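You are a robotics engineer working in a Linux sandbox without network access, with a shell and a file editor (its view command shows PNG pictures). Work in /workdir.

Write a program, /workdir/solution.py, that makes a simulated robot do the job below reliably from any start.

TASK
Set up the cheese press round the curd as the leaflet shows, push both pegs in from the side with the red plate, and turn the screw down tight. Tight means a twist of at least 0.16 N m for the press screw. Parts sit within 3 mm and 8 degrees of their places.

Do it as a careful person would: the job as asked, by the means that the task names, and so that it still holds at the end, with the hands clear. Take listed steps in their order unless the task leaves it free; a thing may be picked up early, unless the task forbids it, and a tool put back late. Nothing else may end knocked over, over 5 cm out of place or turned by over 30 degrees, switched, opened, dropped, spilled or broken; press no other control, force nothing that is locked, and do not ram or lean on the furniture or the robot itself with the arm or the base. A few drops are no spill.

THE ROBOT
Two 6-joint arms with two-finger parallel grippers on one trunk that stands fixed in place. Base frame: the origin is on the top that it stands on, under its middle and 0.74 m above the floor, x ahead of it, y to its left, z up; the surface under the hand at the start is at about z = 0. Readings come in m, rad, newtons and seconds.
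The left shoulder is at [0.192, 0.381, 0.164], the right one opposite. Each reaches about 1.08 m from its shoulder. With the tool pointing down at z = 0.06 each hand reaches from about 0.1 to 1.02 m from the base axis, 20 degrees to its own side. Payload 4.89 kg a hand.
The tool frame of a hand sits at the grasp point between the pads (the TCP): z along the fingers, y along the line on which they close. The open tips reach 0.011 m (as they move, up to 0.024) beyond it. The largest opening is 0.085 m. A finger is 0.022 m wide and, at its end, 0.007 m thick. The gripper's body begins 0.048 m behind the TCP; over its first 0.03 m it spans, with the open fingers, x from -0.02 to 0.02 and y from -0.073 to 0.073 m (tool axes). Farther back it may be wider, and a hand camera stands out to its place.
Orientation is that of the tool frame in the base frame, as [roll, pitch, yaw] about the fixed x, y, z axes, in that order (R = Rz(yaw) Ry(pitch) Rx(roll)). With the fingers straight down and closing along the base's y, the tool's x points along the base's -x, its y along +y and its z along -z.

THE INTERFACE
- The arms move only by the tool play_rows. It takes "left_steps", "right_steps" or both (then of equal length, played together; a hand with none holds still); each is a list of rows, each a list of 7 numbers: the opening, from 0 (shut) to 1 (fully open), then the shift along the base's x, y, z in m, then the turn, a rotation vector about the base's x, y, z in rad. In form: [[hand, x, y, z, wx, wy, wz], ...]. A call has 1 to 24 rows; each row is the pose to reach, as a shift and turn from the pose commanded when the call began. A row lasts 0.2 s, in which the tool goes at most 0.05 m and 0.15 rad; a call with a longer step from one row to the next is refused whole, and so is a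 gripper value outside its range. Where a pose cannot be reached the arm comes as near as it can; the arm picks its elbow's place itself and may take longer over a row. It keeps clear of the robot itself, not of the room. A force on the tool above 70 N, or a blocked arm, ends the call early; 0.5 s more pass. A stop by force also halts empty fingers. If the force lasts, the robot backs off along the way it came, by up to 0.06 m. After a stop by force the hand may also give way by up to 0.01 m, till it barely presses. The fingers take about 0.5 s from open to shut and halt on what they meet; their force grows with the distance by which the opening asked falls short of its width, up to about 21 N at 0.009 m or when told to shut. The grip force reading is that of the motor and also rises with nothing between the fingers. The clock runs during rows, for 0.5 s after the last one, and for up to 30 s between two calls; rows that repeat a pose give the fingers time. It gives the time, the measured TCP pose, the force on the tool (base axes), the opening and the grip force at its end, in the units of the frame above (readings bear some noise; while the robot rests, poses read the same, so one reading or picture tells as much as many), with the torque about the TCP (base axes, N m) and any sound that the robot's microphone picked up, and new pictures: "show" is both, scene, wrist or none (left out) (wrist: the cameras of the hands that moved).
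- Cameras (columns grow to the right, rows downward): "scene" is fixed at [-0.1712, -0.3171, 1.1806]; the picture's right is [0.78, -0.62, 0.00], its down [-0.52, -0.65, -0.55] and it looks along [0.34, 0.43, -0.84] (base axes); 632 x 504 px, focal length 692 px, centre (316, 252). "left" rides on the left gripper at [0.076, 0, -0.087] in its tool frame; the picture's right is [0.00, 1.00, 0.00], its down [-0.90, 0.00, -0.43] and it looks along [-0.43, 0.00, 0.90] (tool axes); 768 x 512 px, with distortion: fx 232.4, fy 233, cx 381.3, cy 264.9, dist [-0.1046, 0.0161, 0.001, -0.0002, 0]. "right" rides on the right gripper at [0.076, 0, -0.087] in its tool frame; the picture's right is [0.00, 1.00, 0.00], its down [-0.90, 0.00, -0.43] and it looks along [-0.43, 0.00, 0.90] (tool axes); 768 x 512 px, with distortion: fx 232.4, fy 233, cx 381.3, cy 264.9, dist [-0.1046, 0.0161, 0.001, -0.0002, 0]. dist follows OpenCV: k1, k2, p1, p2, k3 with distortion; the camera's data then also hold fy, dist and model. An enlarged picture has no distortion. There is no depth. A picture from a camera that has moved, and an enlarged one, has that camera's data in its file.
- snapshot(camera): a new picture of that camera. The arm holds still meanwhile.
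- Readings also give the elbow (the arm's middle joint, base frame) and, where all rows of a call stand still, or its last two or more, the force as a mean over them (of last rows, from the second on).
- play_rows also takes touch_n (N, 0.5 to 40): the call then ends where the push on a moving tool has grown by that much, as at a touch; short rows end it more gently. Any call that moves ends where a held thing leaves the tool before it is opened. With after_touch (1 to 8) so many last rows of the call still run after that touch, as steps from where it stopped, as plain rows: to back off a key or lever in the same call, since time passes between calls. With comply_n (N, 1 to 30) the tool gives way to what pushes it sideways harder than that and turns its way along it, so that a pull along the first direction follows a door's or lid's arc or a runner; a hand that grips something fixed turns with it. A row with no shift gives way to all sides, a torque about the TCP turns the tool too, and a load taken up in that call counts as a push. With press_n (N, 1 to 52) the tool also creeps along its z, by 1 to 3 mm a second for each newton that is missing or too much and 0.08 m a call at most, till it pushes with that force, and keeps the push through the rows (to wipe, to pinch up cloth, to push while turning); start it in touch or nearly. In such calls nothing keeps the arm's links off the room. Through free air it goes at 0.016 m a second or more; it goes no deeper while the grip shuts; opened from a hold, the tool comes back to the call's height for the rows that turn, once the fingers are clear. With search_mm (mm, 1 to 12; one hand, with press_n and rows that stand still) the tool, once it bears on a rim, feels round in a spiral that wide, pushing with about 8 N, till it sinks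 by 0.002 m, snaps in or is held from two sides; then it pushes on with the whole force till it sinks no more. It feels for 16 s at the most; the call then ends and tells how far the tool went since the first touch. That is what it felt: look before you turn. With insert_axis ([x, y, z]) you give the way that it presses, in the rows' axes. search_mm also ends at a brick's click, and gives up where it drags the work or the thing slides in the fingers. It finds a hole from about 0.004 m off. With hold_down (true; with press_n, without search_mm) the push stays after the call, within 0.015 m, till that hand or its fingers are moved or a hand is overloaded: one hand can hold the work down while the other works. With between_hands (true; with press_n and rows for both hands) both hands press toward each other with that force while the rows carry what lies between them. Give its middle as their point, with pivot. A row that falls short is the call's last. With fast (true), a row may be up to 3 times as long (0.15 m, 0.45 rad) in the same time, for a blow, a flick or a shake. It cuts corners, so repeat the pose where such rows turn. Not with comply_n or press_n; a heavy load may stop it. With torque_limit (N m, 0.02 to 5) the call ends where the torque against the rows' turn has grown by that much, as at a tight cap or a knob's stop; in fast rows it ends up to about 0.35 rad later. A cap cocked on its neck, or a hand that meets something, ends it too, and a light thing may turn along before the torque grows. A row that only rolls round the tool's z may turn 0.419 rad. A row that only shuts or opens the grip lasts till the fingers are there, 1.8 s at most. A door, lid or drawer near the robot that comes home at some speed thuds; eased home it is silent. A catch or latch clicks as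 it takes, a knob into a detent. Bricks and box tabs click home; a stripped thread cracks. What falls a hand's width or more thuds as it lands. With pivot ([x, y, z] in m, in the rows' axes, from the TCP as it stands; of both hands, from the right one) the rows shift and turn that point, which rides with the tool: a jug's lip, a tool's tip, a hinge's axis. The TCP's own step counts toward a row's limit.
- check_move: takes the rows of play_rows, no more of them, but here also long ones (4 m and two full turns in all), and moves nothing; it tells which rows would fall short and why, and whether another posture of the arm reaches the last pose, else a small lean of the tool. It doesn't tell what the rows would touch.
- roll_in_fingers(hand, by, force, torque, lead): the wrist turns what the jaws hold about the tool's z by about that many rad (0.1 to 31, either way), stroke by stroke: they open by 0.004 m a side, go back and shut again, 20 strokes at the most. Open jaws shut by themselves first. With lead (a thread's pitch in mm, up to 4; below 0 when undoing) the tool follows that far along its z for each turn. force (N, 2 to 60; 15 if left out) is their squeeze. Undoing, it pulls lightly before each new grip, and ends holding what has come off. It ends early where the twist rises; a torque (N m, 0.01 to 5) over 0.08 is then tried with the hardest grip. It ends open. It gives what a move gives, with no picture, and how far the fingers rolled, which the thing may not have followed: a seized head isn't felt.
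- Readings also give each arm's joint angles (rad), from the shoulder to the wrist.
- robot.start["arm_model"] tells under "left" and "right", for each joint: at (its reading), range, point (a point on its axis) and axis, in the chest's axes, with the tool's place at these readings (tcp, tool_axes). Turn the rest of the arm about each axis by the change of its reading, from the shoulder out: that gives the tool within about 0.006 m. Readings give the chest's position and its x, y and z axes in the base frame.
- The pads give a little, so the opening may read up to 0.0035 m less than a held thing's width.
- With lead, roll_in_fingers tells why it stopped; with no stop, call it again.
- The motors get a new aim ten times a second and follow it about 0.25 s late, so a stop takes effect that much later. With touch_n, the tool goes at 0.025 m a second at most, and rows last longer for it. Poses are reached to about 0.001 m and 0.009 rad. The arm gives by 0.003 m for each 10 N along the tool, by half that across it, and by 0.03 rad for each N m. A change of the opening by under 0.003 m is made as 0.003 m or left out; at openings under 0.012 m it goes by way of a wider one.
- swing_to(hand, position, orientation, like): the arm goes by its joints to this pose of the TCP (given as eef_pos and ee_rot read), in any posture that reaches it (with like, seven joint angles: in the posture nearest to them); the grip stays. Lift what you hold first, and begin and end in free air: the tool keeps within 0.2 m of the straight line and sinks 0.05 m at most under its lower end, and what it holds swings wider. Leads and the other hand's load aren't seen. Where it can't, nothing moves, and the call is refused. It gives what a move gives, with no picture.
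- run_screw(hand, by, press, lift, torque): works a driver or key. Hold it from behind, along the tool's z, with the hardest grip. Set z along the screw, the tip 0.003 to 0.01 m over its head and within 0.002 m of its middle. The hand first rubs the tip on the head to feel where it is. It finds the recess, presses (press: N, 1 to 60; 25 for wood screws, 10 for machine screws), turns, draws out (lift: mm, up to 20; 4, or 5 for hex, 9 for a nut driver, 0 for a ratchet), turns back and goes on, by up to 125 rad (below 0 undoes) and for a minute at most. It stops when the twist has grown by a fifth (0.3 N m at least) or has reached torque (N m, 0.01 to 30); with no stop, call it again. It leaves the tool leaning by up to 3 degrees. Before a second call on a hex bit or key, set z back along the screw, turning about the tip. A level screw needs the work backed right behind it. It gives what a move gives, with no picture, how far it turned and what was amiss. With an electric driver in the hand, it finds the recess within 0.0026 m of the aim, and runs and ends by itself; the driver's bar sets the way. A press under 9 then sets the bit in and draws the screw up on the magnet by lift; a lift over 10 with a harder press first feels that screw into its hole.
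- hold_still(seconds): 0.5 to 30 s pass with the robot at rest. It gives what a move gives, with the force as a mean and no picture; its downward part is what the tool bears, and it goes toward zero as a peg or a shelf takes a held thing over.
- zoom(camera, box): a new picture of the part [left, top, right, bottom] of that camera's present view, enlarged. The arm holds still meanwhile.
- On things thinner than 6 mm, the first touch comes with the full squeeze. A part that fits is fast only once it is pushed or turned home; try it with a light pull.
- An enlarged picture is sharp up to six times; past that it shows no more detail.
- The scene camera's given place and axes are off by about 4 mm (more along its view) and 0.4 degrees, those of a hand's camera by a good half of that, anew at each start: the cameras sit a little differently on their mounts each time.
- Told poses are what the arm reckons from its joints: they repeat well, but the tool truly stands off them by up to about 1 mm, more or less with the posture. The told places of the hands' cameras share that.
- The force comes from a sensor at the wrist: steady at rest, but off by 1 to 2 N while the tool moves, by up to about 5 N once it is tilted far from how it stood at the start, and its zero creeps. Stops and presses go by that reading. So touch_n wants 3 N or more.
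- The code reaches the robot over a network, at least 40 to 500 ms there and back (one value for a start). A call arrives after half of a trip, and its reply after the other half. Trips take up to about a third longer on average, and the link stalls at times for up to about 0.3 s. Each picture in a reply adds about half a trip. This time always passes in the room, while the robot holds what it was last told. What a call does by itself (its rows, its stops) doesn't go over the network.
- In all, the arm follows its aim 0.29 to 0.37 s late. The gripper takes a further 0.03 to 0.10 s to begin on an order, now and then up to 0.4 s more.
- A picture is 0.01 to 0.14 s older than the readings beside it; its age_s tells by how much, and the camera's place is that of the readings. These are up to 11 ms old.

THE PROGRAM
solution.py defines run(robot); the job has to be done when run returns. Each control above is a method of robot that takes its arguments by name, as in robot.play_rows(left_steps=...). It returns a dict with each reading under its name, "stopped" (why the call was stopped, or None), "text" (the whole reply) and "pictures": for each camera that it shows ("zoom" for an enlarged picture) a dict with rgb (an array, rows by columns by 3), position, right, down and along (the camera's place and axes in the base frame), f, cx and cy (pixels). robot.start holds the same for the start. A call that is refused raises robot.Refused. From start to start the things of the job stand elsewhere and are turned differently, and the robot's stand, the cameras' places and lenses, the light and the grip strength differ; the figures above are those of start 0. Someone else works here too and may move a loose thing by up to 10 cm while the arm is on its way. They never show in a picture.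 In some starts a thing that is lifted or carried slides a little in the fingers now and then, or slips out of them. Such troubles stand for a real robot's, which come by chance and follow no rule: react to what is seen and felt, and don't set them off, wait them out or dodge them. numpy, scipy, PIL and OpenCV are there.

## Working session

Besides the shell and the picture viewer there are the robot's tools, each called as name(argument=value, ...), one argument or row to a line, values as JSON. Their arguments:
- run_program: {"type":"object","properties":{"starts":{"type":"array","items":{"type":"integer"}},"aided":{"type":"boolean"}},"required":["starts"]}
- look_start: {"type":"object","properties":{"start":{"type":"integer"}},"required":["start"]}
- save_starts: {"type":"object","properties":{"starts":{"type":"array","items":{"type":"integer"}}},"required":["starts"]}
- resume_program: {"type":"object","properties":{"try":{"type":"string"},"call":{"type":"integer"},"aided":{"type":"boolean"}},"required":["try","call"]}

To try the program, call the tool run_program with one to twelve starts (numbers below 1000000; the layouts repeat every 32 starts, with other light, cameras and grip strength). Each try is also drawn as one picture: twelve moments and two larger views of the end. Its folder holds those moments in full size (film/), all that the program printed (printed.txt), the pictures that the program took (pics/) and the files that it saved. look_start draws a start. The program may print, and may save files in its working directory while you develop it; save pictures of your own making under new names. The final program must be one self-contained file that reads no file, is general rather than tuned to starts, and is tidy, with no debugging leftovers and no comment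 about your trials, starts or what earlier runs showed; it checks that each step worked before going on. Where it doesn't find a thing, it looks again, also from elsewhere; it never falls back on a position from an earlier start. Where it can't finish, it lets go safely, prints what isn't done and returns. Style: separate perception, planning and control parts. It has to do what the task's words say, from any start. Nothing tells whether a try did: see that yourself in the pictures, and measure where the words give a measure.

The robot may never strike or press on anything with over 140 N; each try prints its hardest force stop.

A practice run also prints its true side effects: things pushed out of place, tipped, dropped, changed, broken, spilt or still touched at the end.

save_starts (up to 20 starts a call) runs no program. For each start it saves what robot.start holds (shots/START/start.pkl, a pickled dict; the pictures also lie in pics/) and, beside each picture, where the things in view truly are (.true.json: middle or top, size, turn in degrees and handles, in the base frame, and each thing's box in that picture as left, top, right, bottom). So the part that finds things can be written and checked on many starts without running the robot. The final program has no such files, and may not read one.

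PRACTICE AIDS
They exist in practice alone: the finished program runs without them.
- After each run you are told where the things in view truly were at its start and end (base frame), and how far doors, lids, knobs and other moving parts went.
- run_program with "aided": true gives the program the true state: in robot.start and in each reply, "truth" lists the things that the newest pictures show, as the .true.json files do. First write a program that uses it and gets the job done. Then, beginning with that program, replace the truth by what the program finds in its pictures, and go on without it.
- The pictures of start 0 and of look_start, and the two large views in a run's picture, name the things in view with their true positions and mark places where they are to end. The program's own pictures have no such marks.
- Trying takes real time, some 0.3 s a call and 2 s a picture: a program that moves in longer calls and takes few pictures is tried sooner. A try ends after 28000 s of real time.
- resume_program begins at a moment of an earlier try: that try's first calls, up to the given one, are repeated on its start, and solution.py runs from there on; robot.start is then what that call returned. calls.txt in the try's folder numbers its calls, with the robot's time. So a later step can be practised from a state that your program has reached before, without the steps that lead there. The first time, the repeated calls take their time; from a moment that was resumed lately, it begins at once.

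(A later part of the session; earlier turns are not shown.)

run_program(
  starts=[28,29,30,31,86,87,47,58],
)

```text
start 28: the program ran to its end; ended at 1183 s after 517 calls; force stops 0; side effects: none; picture: runs/053_start28/film.png
truly, at the start (base frame, m): cheese press base middle [0.358, 0.037, 0.021], turned -99.0 degrees; press post middle [0.492, -0.034, 0.096], turned -88.0 degrees; locking peg middle [0.527, -0.277, 0.006], turned 170.0 degrees; press post middle [0.594, -0.341, 0.096], turned 177.0 degrees; locking peg middle [0.402, -0.363, 0.006], turned 109.0 degrees; whey dish middle [0.203, 0.3, 0.012], turned -29.0 degrees; drainer middle [0.305, 0.468, 0.009], turned -18.0 degrees; round curd middle [0.545, 0.404, 0.018], turned -132.0 degrees; mould hoop middle [0.423, 0.23, 0.026], turned -107.0 degrees; follower middle [0.142, -0.203, 0.017], turned 121.0 degrees; pressure block middle [0.177, -0.113, 0.013], turned -46.0 degrees; cross beam middle [0.172, 0.059, 0.015], turned 103.0 degrees; press screw middle [0.37, -0.279, 0.016], turned -167.0 degrees; leaflet middle [0.624, 0.075, 0.133], turned -89.0 degrees; gingerbread man middle [0.46, -0.445, 0.045], turned -90.0 degrees; post holder middle [0.445, -0.24, 0.017], turned -90.0 degrees
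truly, at the end (base frame, m): cheese press base middle [0.358, 0.037, 0.021], turned -99.0 degrees; press post middle [0.372, 0.124, 0.107], turned -99.0 degrees; locking peg middle [0.341, -0.05, 0.182], turned -99.0 degrees; press post middle [0.344, -0.05, 0.107], turned -99.0 degrees; locking peg middle [0.368, 0.124, 0.182], turned -99.0 degrees; whey dish middle [0.359, 0.037, 0.048], turned -38.0 degrees; drainer middle [0.358, 0.037, 0.049], turned -102.0 degrees; round curd middle [0.358, 0.037, 0.063], turned 174.0 degrees; mould hoop middle [0.359, 0.037, 0.071], turned -116.0 degrees; follower middle [0.359, 0.038, 0.097], turned 127.0 degrees; pressure block middle [0.359, 0.037, 0.115], turned -55.0 degrees; cross beam middle [0.358, 0.037, 0.169], turned 81.0 degrees; press screw middle [0.358, 0.037, 0.173], turned 146.0 degrees; door gable middle [0.475, -0.575, 0.059], turned -90.0 degrees; side wall middle [0.375, -0.575, 0.038], turned -90.0 degrees; leaflet middle [0.618, -0.815, 0.133], turned -90.0 degrees
the press is set up, pegged and tight

start 29: the program ran to its end; ended at 1180 s after 552 calls; force stops 0; side effects: none; picture: runs/053_start29/film.png
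truly, at the start (base frame, m): cheese press base middle [0.355, 0.015, 0.021], turned -90.0 degrees; press post middle [0.088, -0.106, 0.096], turned 39.0 degrees; locking peg middle [0.648, -0.227, 0.006], turned 19.0 degrees; press post middle [0.333, -0.172, 0.015], turned 59.0 degrees; locking peg middle [0.366, -0.148, 0.006], turned 74.0 degrees; whey dish middle [0.269, 0.222, 0.012], turned -92.0 degrees; drainer middle [0.098, 0.253, 0.009], turned -150.0 degrees; round curd middle [0.327, 0.413, 0.018], turned -158.0 degrees; mould hoop middle [0.396, 0.217, 0.026], turned -117.0 degrees; follower middle [0.233, -0.16, 0.017], turned 130.0 degrees; pressure block middle [0.465, -0.012, 0.013], turned -48.0 degrees; cross beam middle [0.181, 0.047, 0.015], turned -133.0 degrees; press screw middle [0.468, -0.353, 0.016], turned -70.0 degrees; leaflet middle [0.619, 0.055, 0.133], turned -90.0 degrees; yellow lollipop middle [0.355, -0.457, 0.037], turned -90.0 degrees; gingerbread man middle [0.46, -0.445, 0.045], turned -90.0 degrees
truly, at the end (base frame, m): cheese press base middle [0.355, 0.015, 0.021], turned -90.0 degrees; press post middle [0.355, -0.073, 0.107], turned 90.0 degrees; locking peg middle [0.351, -0.073, 0.182], turned -90.0 degrees; press post middle [0.355, 0.103, 0.107], turned 90.0 degrees; locking peg middle [0.352, 0.102, 0.182], turned -90.0 degrees; whey dish middle [0.355, 0.014, 0.048], turned -106.0 degrees; drainer middle [0.355, 0.014, 0.049], turned 151.0 degrees; round curd middle [0.355, 0.015, 0.063], turned 141.0 degrees; mould hoop middle [0.355, 0.014, 0.071], turned -146.0 degrees; follower middle [0.355, 0.014, 0.097], turned 144.0 degrees; pressure block middle [0.355, 0.015, 0.115], turned -34.0 degrees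; cross beam middle [0.355, 0.014, 0.169], turned -90.0 degrees; press screw middle [0.355, 0.014, 0.173], turned -130.0 degrees; door gable middle [0.475, -0.575, 0.059], turned -90.0 degrees; side wall middle [0.375, -0.575, 0.038], turned -90.0 degrees; leaflet middle [0.618, -0.815, 0.133], turned -90.0 degrees
the press is set up, pegged and tight

start 30: the program ran to its end; ended at 1375 s after 590 calls; force stops 0; side effects: none; picture: runs/053_start30/film.png
truly, at the start (base frame, m): cheese press base middle [0.362, -0.055, 0.021], turned 161.0 degrees; press post middle [0.214, -0.215, 0.096], turned -11.0 degrees; locking peg middle [0.189, -0.369, 0.006], turned 94.0 degrees; press post middle [0.189, -0.124, 0.096], turned 49.0 degrees; locking peg middle [0.123, -0.545, 0.006], turned 155.0 degrees; whey dish middle [0.267, 0.139, 0.012], turned -97.0 degrees; drainer middle [0.167, 0.276, 0.009], turned 100.0 degrees; round curd middle [0.544, 0.221, 0.018], turned -156.0 degrees; mould hoop middle [0.419, 0.117, 0.026], turned -68.0 degrees; follower middle [0.307, -0.233, 0.017], turned -122.0 degrees; pressure block middle [0.194, -0.468, 0.013], turned -91.0 degrees; cross beam middle [0.133, -0.093, 0.015], turned 91.0 degrees; press screw middle [0.444, -0.456, 0.016], turned -74.0 degrees; leaflet middle [0.616, -0.06, 0.133], turned -89.0 degrees; gingerbread man middle [0.46, -0.545, 0.045], turned -90.0 degrees; yellow lollipop middle [0.355, -0.557, 0.037], turned -90.0 degrees
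truly, at the end (base frame, m): cheese press base middle [0.362, -0.055, 0.021], turned 161.0 degrees; press post middle [0.446, -0.083, 0.107], turned -19.0 degrees; locking peg middle [0.281, -0.023, 0.182], turned 161.0 degrees; press post middle [0.279, -0.026, 0.107], turned -19.0 degrees; locking peg middle [0.447, -0.08, 0.182], turned 161.0 degrees; whey dish middle [0.363, -0.055, 0.048], turned -101.0 degrees; drainer middle [0.364, -0.054, 0.049], turned 81.0 degrees; round curd middle [0.363, -0.054, 0.063], turned 171.0 degrees; mould hoop middle [0.363, -0.055, 0.071], turned -87.0 degrees; follower middle [0.362, -0.055, 0.097], turned -96.0 degrees; pressure block middle [0.363, -0.055, 0.115], turned -20.0 degrees; cross beam middle [0.363, -0.055, 0.169], turned -19.0 degrees; press screw middle [0.363, -0.055, 0.173], turned -103.0 degrees; door gable middle [0.475, -0.675, 0.059], turned -90.0 degrees; side wall middle [0.375, -0.675, 0.038], turned -90.0 degrees; yellow lollipop middle [0.355, -0.558, 0.037], turned -90.0 degrees
truly, parts that move: hall door turns from 0 (shut) to 100 (open) degrees: 69 at the start, 69 to 69 on the way, 69 at the end
trouble: the screw slipped out of the right hand
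the press is set up, pegged and tight

start 31: the program ran to its end; ended at 1124 s after 497 calls; force stops 0; side effects: none; picture: runs/053_start31/film.png
truly, at the start (base frame, m): cheese press base middle [0.38, 0.14, 0.021], turned -111.0 degrees; press post middle [0.281, -0.055, 0.096], turned -55.0 degrees; locking peg middle [0.12, -0.146, 0.006], turned 138.0 degrees; press post middle [0.343, -0.153, 0.096], turned 64.0 degrees; locking peg middle [0.124, -0.241, 0.006], turned 110.0 degrees; whey dish middle [0.081, 0.221, 0.012], turned -65.0 degrees; drainer middle [0.235, 0.551, 0.009], turned -4.0 degrees; round curd middle [0.416, 0.384, 0.024], turned 119.0 degrees; mould hoop middle [0.257, 0.371, 0.026], turned -113.0 degrees; follower middle [0.21, -0.102, 0.017], turned -91.0 degrees; pressure block middle [0.104, 0.06, 0.013], turned 90.0 degrees; cross beam middle [0.229, 0.094, 0.015], turned -93.0 degrees; press screw middle [0.547, -0.187, 0.016], turned 132.0 degrees; leaflet middle [0.604, 0.13, 0.133], turned -92.0 degrees; post holder middle [0.445, -0.14, 0.017], turned -90.0 degrees; curd saucer middle [0.429, 0.377, 0.004], turned -81.0 degrees
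truly, at the end (base frame, m): cheese press base middle [0.38, 0.14, 0.021], turned -111.0 degrees; press post middle [0.349, 0.058, 0.107], turned -111.0 degrees; locking peg middle [0.345, 0.059, 0.182], turned -111.0 degrees; press post middle [0.412, 0.222, 0.107], turned -111.0 degrees; locking peg middle [0.407, 0.224, 0.182], turned -110.0 degrees; whey dish middle [0.381, 0.14, 0.048], turned -42.0 degrees; drainer middle [0.381, 0.14, 0.049], turned -100.0 degrees; round curd middle [0.381, 0.14, 0.063], turned 84.0 degrees; mould hoop middle [0.381, 0.14, 0.071], turned -150.0 degrees; follower middle [0.381, 0.14, 0.097], turned -52.0 degrees; pressure block middle [0.381, 0.14, 0.115], turned 129.0 degrees; cross beam middle [0.381, 0.14, 0.169], turned -111.0 degrees; press screw middle [0.381, 0.14, 0.173], turned 122.0 degrees; garden board middle [0.38, -0.715, 0.011], turned -90.0 degrees; leaflet middle [0.619, -0.715, 0.133], turned -90.0 degrees; sugar stick middle [0.224, -0.715, 0.015], turned 0.0 degrees
the press is set up, pegged and tight

start 86: the program ran to its end; ended at 1234 s after 543 calls; force stops 0; side effects: none; picture: runs/053_start86/film.png
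truly, at the start (base frame, m): cheese press base middle [0.377, 0.023, 0.021], turned -3.0 degrees; press post middle [0.32, -0.135, 0.096], turned -57.0 degrees; locking peg middle [0.192, -0.233, 0.006], turned -102.0 degrees; press post middle [0.096, -0.088, 0.014], turned 102.0 degrees; locking peg middle [0.274, -0.27, 0.006], turned -79.0 degrees; whey dish middle [0.264, 0.194, 0.012], turned -79.0 degrees; drainer middle [0.216, 0.382, 0.009], turned -177.0 degrees; round curd middle [0.46, 0.292, 0.021], turned 122.0 degrees; mould hoop middle [0.318, 0.359, 0.026], turned 92.0 degrees; follower middle [0.553, -0.288, 0.017], turned 171.0 degrees; pressure block middle [0.364, -0.347, 0.013], turned -31.0 degrees; cross beam middle [0.182, -0.028, 0.015], turned 97.0 degrees; press screw middle [0.419, -0.128, 0.016], turned 38.0 degrees; leaflet middle [0.616, 0.069, 0.133], turned -90.0 degrees; post holder middle [0.445, -0.29, 0.017], turned -90.0 degrees; gingerbread man middle [0.46, -0.495, 0.045], turned -90.0 degrees
truly, at the end (base frame, m): cheese press base middle [0.377, 0.023, 0.021], turned -3.0 degrees; press post middle [0.29, 0.028, 0.107], turned -3.0 degrees; locking peg middle [0.465, 0.014, 0.182], turned -4.0 degrees; press post middle [0.465, 0.018, 0.107], turned -3.0 degrees; locking peg middle [0.289, 0.024, 0.182], turned -4.0 degrees; whey dish middle [0.378, 0.023, 0.048], turned -81.0 degrees; drainer middle [0.378, 0.023, 0.049], turned -60.0 degrees; round curd middle [0.378, 0.023, 0.063], turned 106.0 degrees; mould hoop middle [0.378, 0.023, 0.071], turned 43.0 degrees; follower middle [0.378, 0.023, 0.097], turned -177.0 degrees; pressure block middle [0.378, 0.023, 0.115], turned 26.0 degrees; cross beam middle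 [0.378, 0.023, 0.169], turned 177.0 degrees; press screw middle [0.378, 0.023, 0.173], turned 113.0 degrees; door gable middle [0.475, -0.625, 0.059], turned -90.0 degrees; side wall middle [0.375, -0.625, 0.038], turned -90.0 degrees; wall rack middle [0.425, -0.625, 0.009], turned -90.0 degrees
the press is set up, pegged and tight

start 87: the program ran to its end; ended at 1747 s after 690 calls; force stops 0; side effects: none; picture: runs/053_start87/film.png
truly, at the start (base frame, m): cheese press base middle [0.384, -0.051, 0.021], turned -88.0 degrees; press post middle [0.149, -0.105, 0.096], turned 64.0 degrees; locking peg middle [0.33, -0.439, 0.006], turned 139.0 degrees; press post middle [0.538, -0.357, 0.015], turned 84.0 degrees; locking peg middle [0.19, -0.511, 0.006], turned 85.0 degrees; whey dish middle [0.134, 0.041, 0.012], turned -112.0 degrees; drainer middle [0.212, 0.392, 0.009], turned -96.0 degrees; round curd middle [0.532, 0.226, 0.018], turned -31.0 degrees; mould hoop middle [0.31, 0.166, 0.026], turned 64.0 degrees; follower middle [0.172, -0.373, 0.017], turned 22.0 degrees; pressure block middle [0.265, -0.304, 0.013], turned -83.0 degrees; cross beam middle [0.249, -0.022, 0.015], turned -91.0 degrees; press screw middle [0.428, -0.427, 0.016], turned -113.0 degrees; leaflet middle [0.58, -0.077, 0.133], turned -89.0 degrees; door gable middle [0.475, -0.625, 0.059], turned -90.0 degrees; gingerbread man middle [0.46, -0.495, 0.045], turned -90.0 degrees
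truly, at the end (base frame, m): cheese press base middle [0.384, -0.051, 0.021], turned -88.0 degrees; press post middle [0.387, -0.139, 0.107], turned 92.0 degrees; locking peg middle [0.382, -0.139, 0.182], turned 92.0 degrees; press post middle [0.382, 0.037, 0.107], turned 91.0 degrees; locking peg middle [0.378, 0.036, 0.182], turned 92.0 degrees; whey dish middle [0.384, -0.051, 0.048], turned -81.0 degrees; drainer middle [0.384, -0.051, 0.049], turned -154.0 degrees; round curd middle [0.382, -0.051, 0.063], turned -64.0 degrees; mould hoop middle [0.384, -0.051, 0.071], turned 36.0 degrees; follower middle [0.385, -0.051, 0.097], turned 71.0 degrees; pressure block middle [0.385, -0.052, 0.115], turned -52.0 degrees; cross beam middle [0.384, -0.051, 0.169], turned -88.0 degrees; press screw middle [0.384, -0.051, 0.173], turned 145.0 degrees; door gable middle [0.475, -0.625, 0.059], turned -90.0 degrees; side wall middle [0.375, -0.625, 0.038], turned -90.0 degrees; wall rack middle [0.425, -0.625, 0.009], turned -90.0 degrees
trouble: the left hand's grip was unsteady
trouble: the post slipped out of the right hand
trouble: the post can't be brought to its place as it is held
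trouble: the peg does not seem to sit right
the press is set up, pegged and tight

start 47: the program ran to its end; ended at 1259 s after 602 calls; force stops 0; side effects: none; picture: runs/053_start47/film.png
truly, at the start (base frame, m): cheese press base middle [0.337, -0.077, 0.021], turned -92.0 degrees; press post middle [0.472, -0.043, 0.096], turned -122.0 degrees; locking peg middle [0.15, -0.553, 0.006], turned -151.0 degrees; press post middle [0.339, -0.367, 0.096], turned 177.0 degrees; locking peg middle [0.311, -0.26, 0.006], turned -50.0 degrees; whey dish middle [0.329, 0.136, 0.012], turned -91.0 degrees; drainer middle [0.328, 0.28, 0.009], turned -49.0 degrees; round curd middle [0.481, 0.275, 0.021], turned 120.0 degrees; mould hoop middle [0.472, 0.081, 0.026], turned -6.0 degrees; follower middle [0.14, -0.223, 0.017], turned -5.0 degrees; pressure block middle [0.12, -0.111, 0.013], turned 106.0 degrees; cross beam middle [0.23, -0.085, 0.015], turned -90.0 degrees; press screw middle [0.219, -0.316, 0.016], turned -5.0 degrees; gingerbread man middle [0.46, -0.545, 0.045], turned -90.0 degrees; yellow lollipop middle [0.355, -0.557, 0.037], turned -90.0 degrees; door gable middle [0.475, -0.675, 0.059], turned -90.0 degrees
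truly, at the end (base frame, m): cheese press base middle [0.337, -0.077, 0.021], turned -92.0 degrees; press post middle [0.34, 0.011, 0.107], turned -92.0 degrees; locking peg middle [0.337, 0.01, 0.182], turned 88.0 degrees; press post middle [0.335, -0.165, 0.107], turned -92.0 degrees; locking peg middle [0.331, -0.165, 0.182], turned -92.0 degrees; whey dish middle [0.338, -0.077, 0.048], turned -107.0 degrees; drainer middle [0.338, -0.077, 0.049], turned -96.0 degrees; round curd middle [0.337, -0.077, 0.063], turned 103.0 degrees; mould hoop middle [0.338, -0.078, 0.071], turned -8.0 degrees; follower middle [0.338, -0.077, 0.097], turned -7.0 degrees; pressure block middle [0.338, -0.077, 0.115], turned 90.0 degrees; cross beam middle [0.338, -0.077, 0.169], turned -92.0 degrees; press screw middle [0.338, -0.077, 0.173], turned -93.0 degrees; door gable middle [0.475, -0.675, 0.059], turned -90.0 degrees; side wall middle [0.375, -0.675, 0.038], turned -90.0 degrees; yellow lollipop middle [0.355, -0.557, 0.037], turned -90.0 degrees
truly, parts that move: hall door turns from 0 (shut) to 100 (open) degrees: 69 at the start, 69 to 69 on the way, 69 at the end
trouble: the peg slipped out of the right hand
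trouble: the peg slipped out of the right hand
the press is set up, pegged and tight

start 58: the program ran to its end; ended at 1110 s after 529 calls; force stops 0; side effects: none; picture: runs/053_start58/film.png
truly, at the start (base frame, m): cheese press base middle [0.34, 0.04, 0.021], turned -88.0 degrees; press post middle [0.101, 0.073, 0.096], turned -115.0 degrees; locking peg middle [0.185, -0.107, 0.006], turned -125.0 degrees; press post middle [0.278, -0.154, 0.096], turned -69.0 degrees; locking peg middle [0.134, -0.292, 0.006], turned 140.0 degrees; whey dish middle [0.104, 0.223, 0.012], turned -76.0 degrees; drainer middle [0.241, 0.383, 0.009], turned 134.0 degrees; round curd middle [0.358, 0.502, 0.018], turned 148.0 degrees; mould hoop middle [0.438, 0.218, 0.026], turned -173.0 degrees; follower middle [0.143, 0.007, 0.017], turned -177.0 degrees; pressure block middle [0.466, -0.014, 0.013], turned -117.0 degrees; cross beam middle [0.231, 0.047, 0.015], turned -91.0 degrees; press screw middle [0.597, -0.272, 0.016], turned -55.0 degrees; leaflet middle [0.619, 0.105, 0.133], turned -90.0 degrees; post holder middle [0.445, -0.19, 0.017], turned -90.0 degrees; gingerbread man middle [0.46, -0.395, 0.045], turned -90.0 degrees
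truly, at the end (base frame, m): cheese press base middle [0.34, 0.04, 0.021], turned -88.0 degrees; press post middle [0.337, 0.128, 0.107], turned -88.0 degrees; locking peg middle [0.34, -0.048, 0.182], turned -88.0 degrees; press post middle [0.343, -0.048, 0.107], turned -88.0 degrees; locking peg middle [0.334, 0.127, 0.182], turned -88.0 degrees; whey dish middle [0.34, 0.04, 0.048], turned -103.0 degrees; drainer middle [0.34, 0.04, 0.049], turned -44.0 degrees; round curd middle [0.34, 0.041, 0.063], turned 74.0 degrees; mould hoop middle [0.34, 0.04, 0.071], turned -171.0 degrees; follower middle [0.34, 0.039, 0.097], turned 170.0 degrees; pressure block middle [0.34, 0.039, 0.115], turned -101.0 degrees; cross beam middle [0.34, 0.04, 0.169], turned -88.0 degrees; press screw middle [0.34, 0.04, 0.173], turned 148.0 degrees; garden board middle [0.38, -0.765, 0.011], turned -90.0 degrees; leaflet middle [0.618, -0.765, 0.133], turned -90.0 degrees; door gable middle [0.475, -0.525, 0.059], turned -90.0 degrees
the press is set up, pegged and tight
```

```bash
cd /workdir && md5sum solution.py /tmp/final_v2.py && ls runs | tail -12 && ls runs/053_start87 runs/053_start87/film | head -40
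```

```text
cd42e0d6759004a790f7e2a4359c280d  solution.py
cd42e0d6759004a790f7e2a4359c280d  /tmp/final_v2.py
052_start54
052_start55
052_start57
052_start99
053_start28
053_start29
053_start30
053_start31
053_start47
053_start58
053_start86
053_start87
runs/053_start87:
calls.txt
film
film.png
pics
printed.txt
solution.py

runs/053_start87/film:
00_0s.png
01_45s.png
02_83s.png
03_183s.png
04_298s.png
05_415s.png
06_580s.png
07_810s.png
08_1054s.png
09_1305s.png
10_1536s.png
11_1747s.png
```

View /workdir/runs/053_start87/film.png

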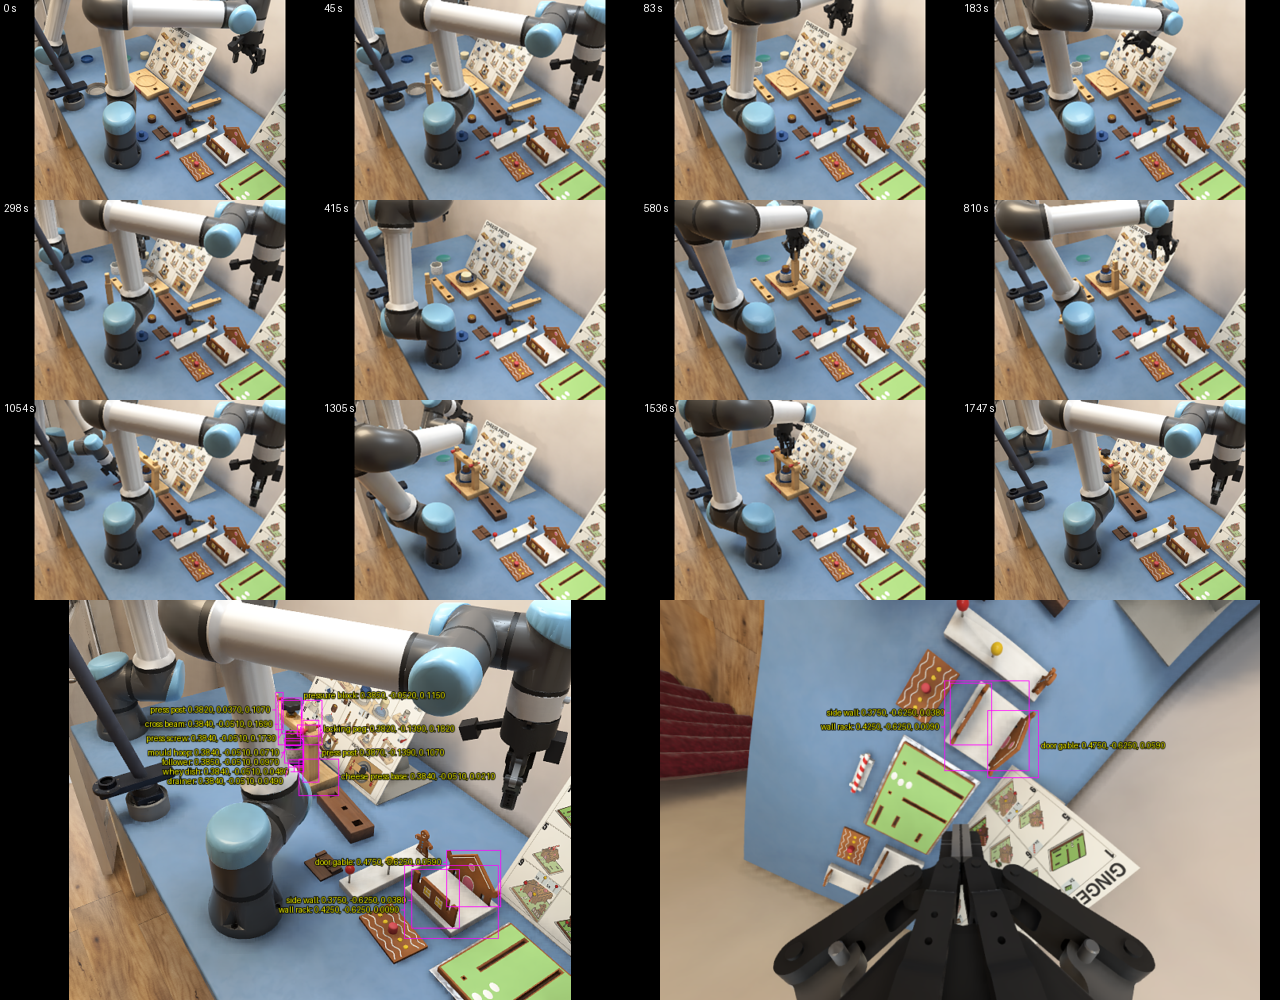

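```bash
cd /workdir && for s in 28 29 30 31 47 58 86 87; do echo "== $s"; ls runs/053_start$s/pics/*.png | tail -6 | xargs -n1 basename | tr '\n' ' '; echo; cat runs/053_start$s/printed.txt | tail -12; done; cat dev/mont.py
```

```text
== 28
547_zoom.png 549_zoom.png 551_zoom.png 555_zoom.png 558_zoom.png 567_zoom.png 
the press is set up, pegged and tight
== 29
579_zoom.png 582_zoom.png 584_zoom.png 588_zoom.png 591_zoom.png 599_zoom.png 
the press is set up, pegged and tight
== 30
620_zoom.png 622_zoom.png 627_zoom.png 629_zoom.png 632_zoom.png 641_zoom.png 
trouble: the screw slipped out of the right hand
the press is set up, pegged and tight
== 31
533_zoom.png 534_zoom.png 536_zoom.png 538_zoom.png 542_zoom.png 547_zoom.png 
the press is set up, pegged and tight
== 47
634_zoom.png 636_zoom.png 640_zoom.png 642_zoom.png 644_zoom.png 652_zoom.png 
trouble: the peg slipped out of the right hand
trouble: the peg slipped out of the right hand
the press is set up, pegged and tight
== 58
551_zoom.png 553_zoom.png 557_zoom.png 560_zoom.png 568_zoom.png 577_zoom.png 
the press is set up, pegged and tight
== 86
581_zoom.png 582_zoom.png 584_zoom.png 586_zoom.png 590_zoom.png 593_zoom.png 
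the press is set up, pegged and tight
== 87
727_zoom.png 729_zoom.png 733_zoom.png 735_zoom.png 739_zoom.png 747_zoom.png 
trouble: the left hand's grip was unsteady
trouble: the post slipped out of the right hand
trouble: the post can't be brought to its place as it is held
trouble: the peg does not seem to sit right
the press is set up, pegged and tight
import sys, cv2, numpy as np
def mont(files, out, cols=3, scale=1.0):
    ims=[cv2.imread(f) if isinstance(f,str) else f for f in files]
    h=max(i.shape[0] for i in ims); w=max(i.shape[1] for i in ims)
    rows=(len(ims)+cols-1)//cols
    M=np.zeros((rows*h,cols*w,3),np.uint8)
    for k,i in enumerate(ims):
        M[(k//cols)*h:(k//cols)*h+i.shape[0],(k%cols)*w:(k%cols)*w+i.shape[1]]=i
    if scale!=1: M=cv2.resize(M,None,fx=scale,fy=scale,interpolation=cv2.INTER_AREA)
    cv2.imwrite(out,M)
if __name__=='__main__':
    mont(sys.argv[4:],sys.argv[1],int(sys.argv[2]),float(sys.argv[3]))
```

```bash
cd /workdir && python dev/mont.py /tmp/e87.png 3 0.6 $(ls runs/053_start87/pics/*.png | tail -9) && python dev/mont.py /tmp/e47.png 3 0.6 $(ls runs/053_start47/pics/*.png | tail -9) && python -c "
import cv2;print(cv2.imread('/tmp/e87.png').shape)"
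```

```text
(922, 1382, 3)
```

View /tmp/e87.png

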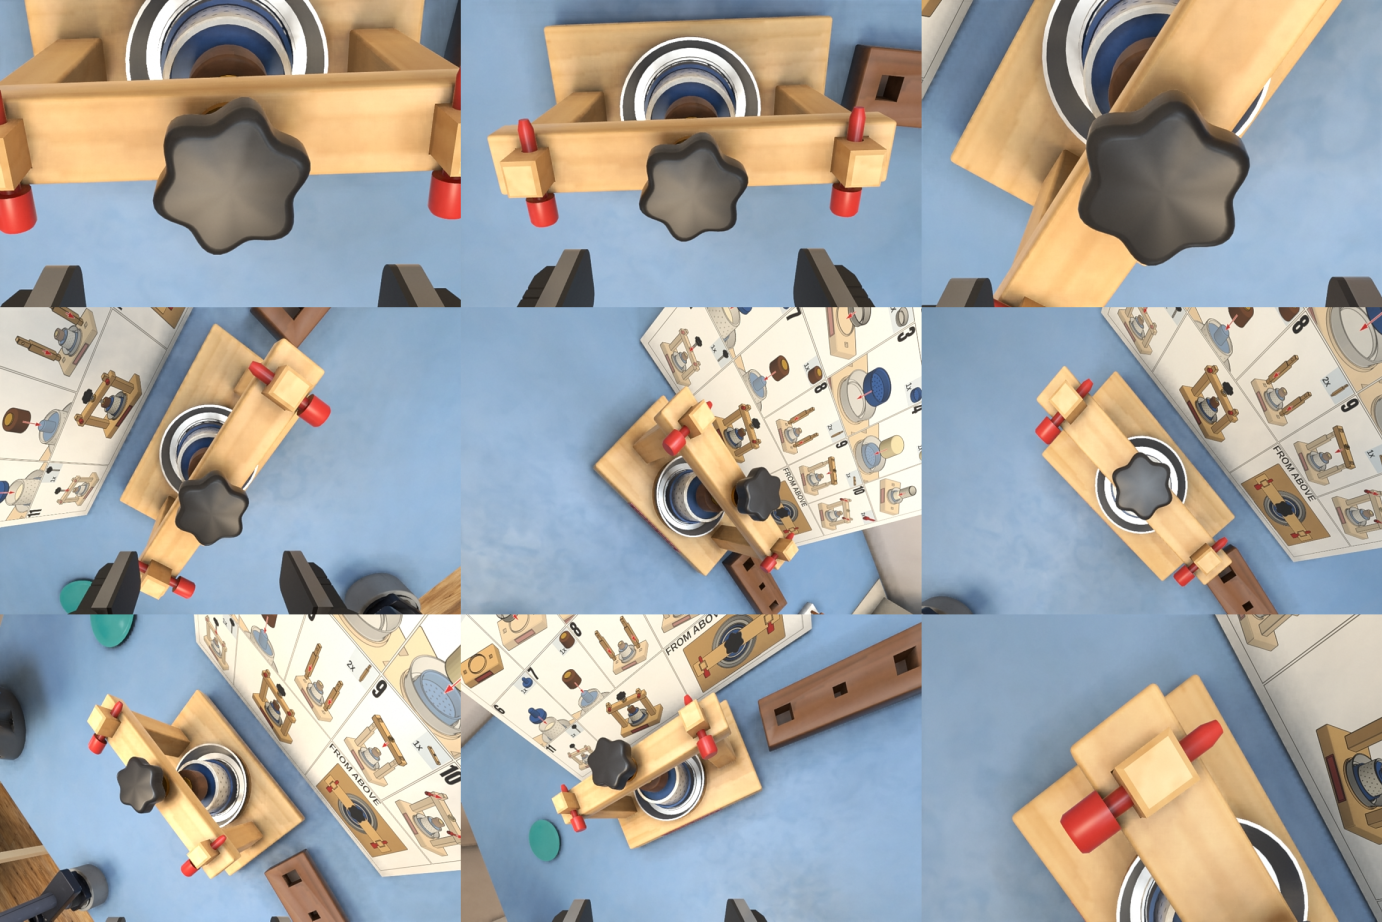

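View /tmp/e47.png

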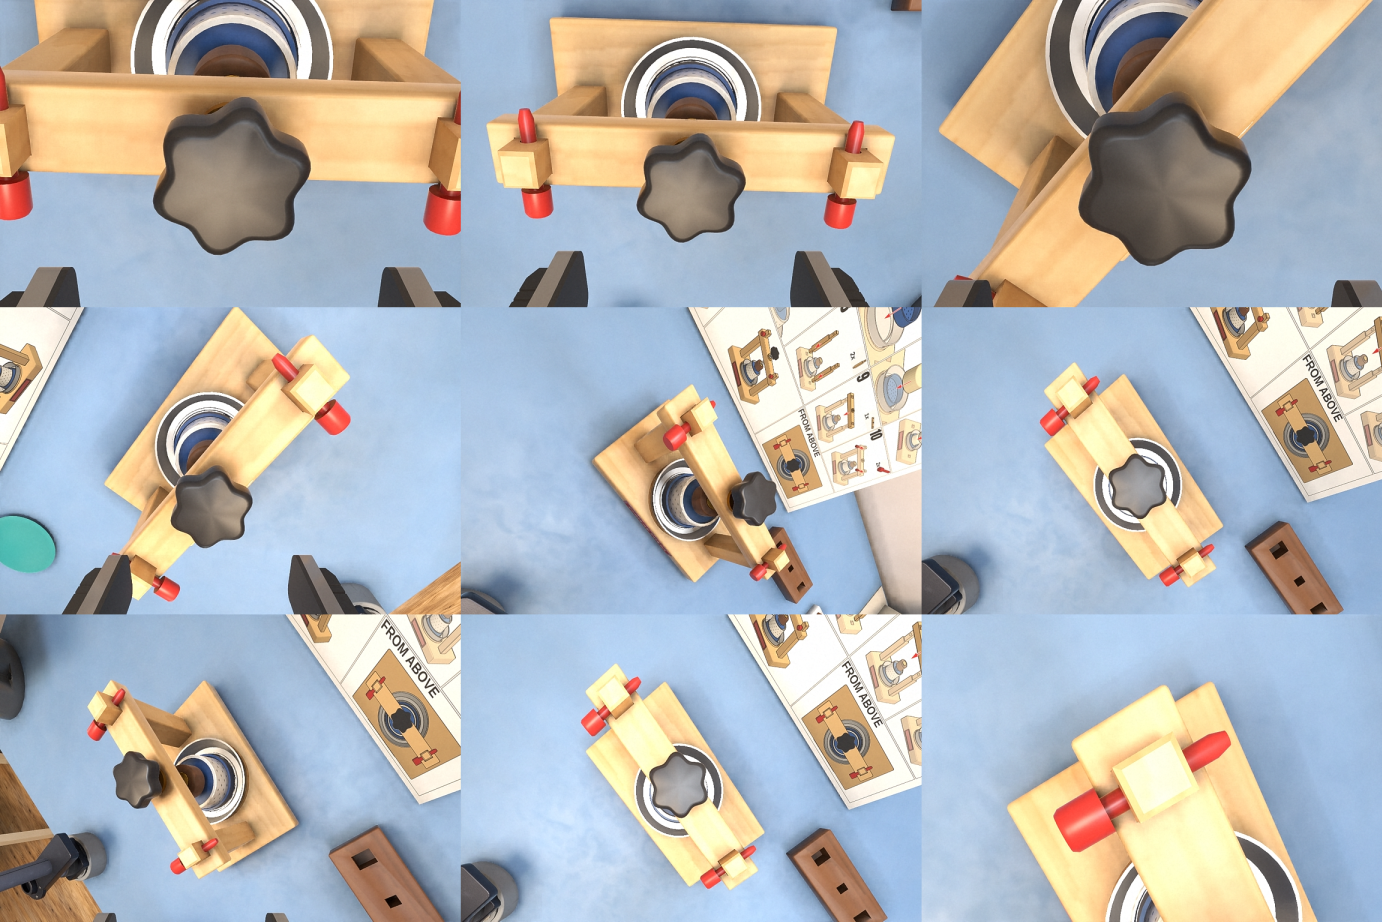

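```bash
cd /workdir && f=""; for s in 28 29 30 31 58 86; do f="$f $(ls runs/053_start$s/pics/*.png | tail -5 | head -2)"; done; python dev/mont.py /tmp/e053.png 4 0.45 $f
```

```text
(no output)
```

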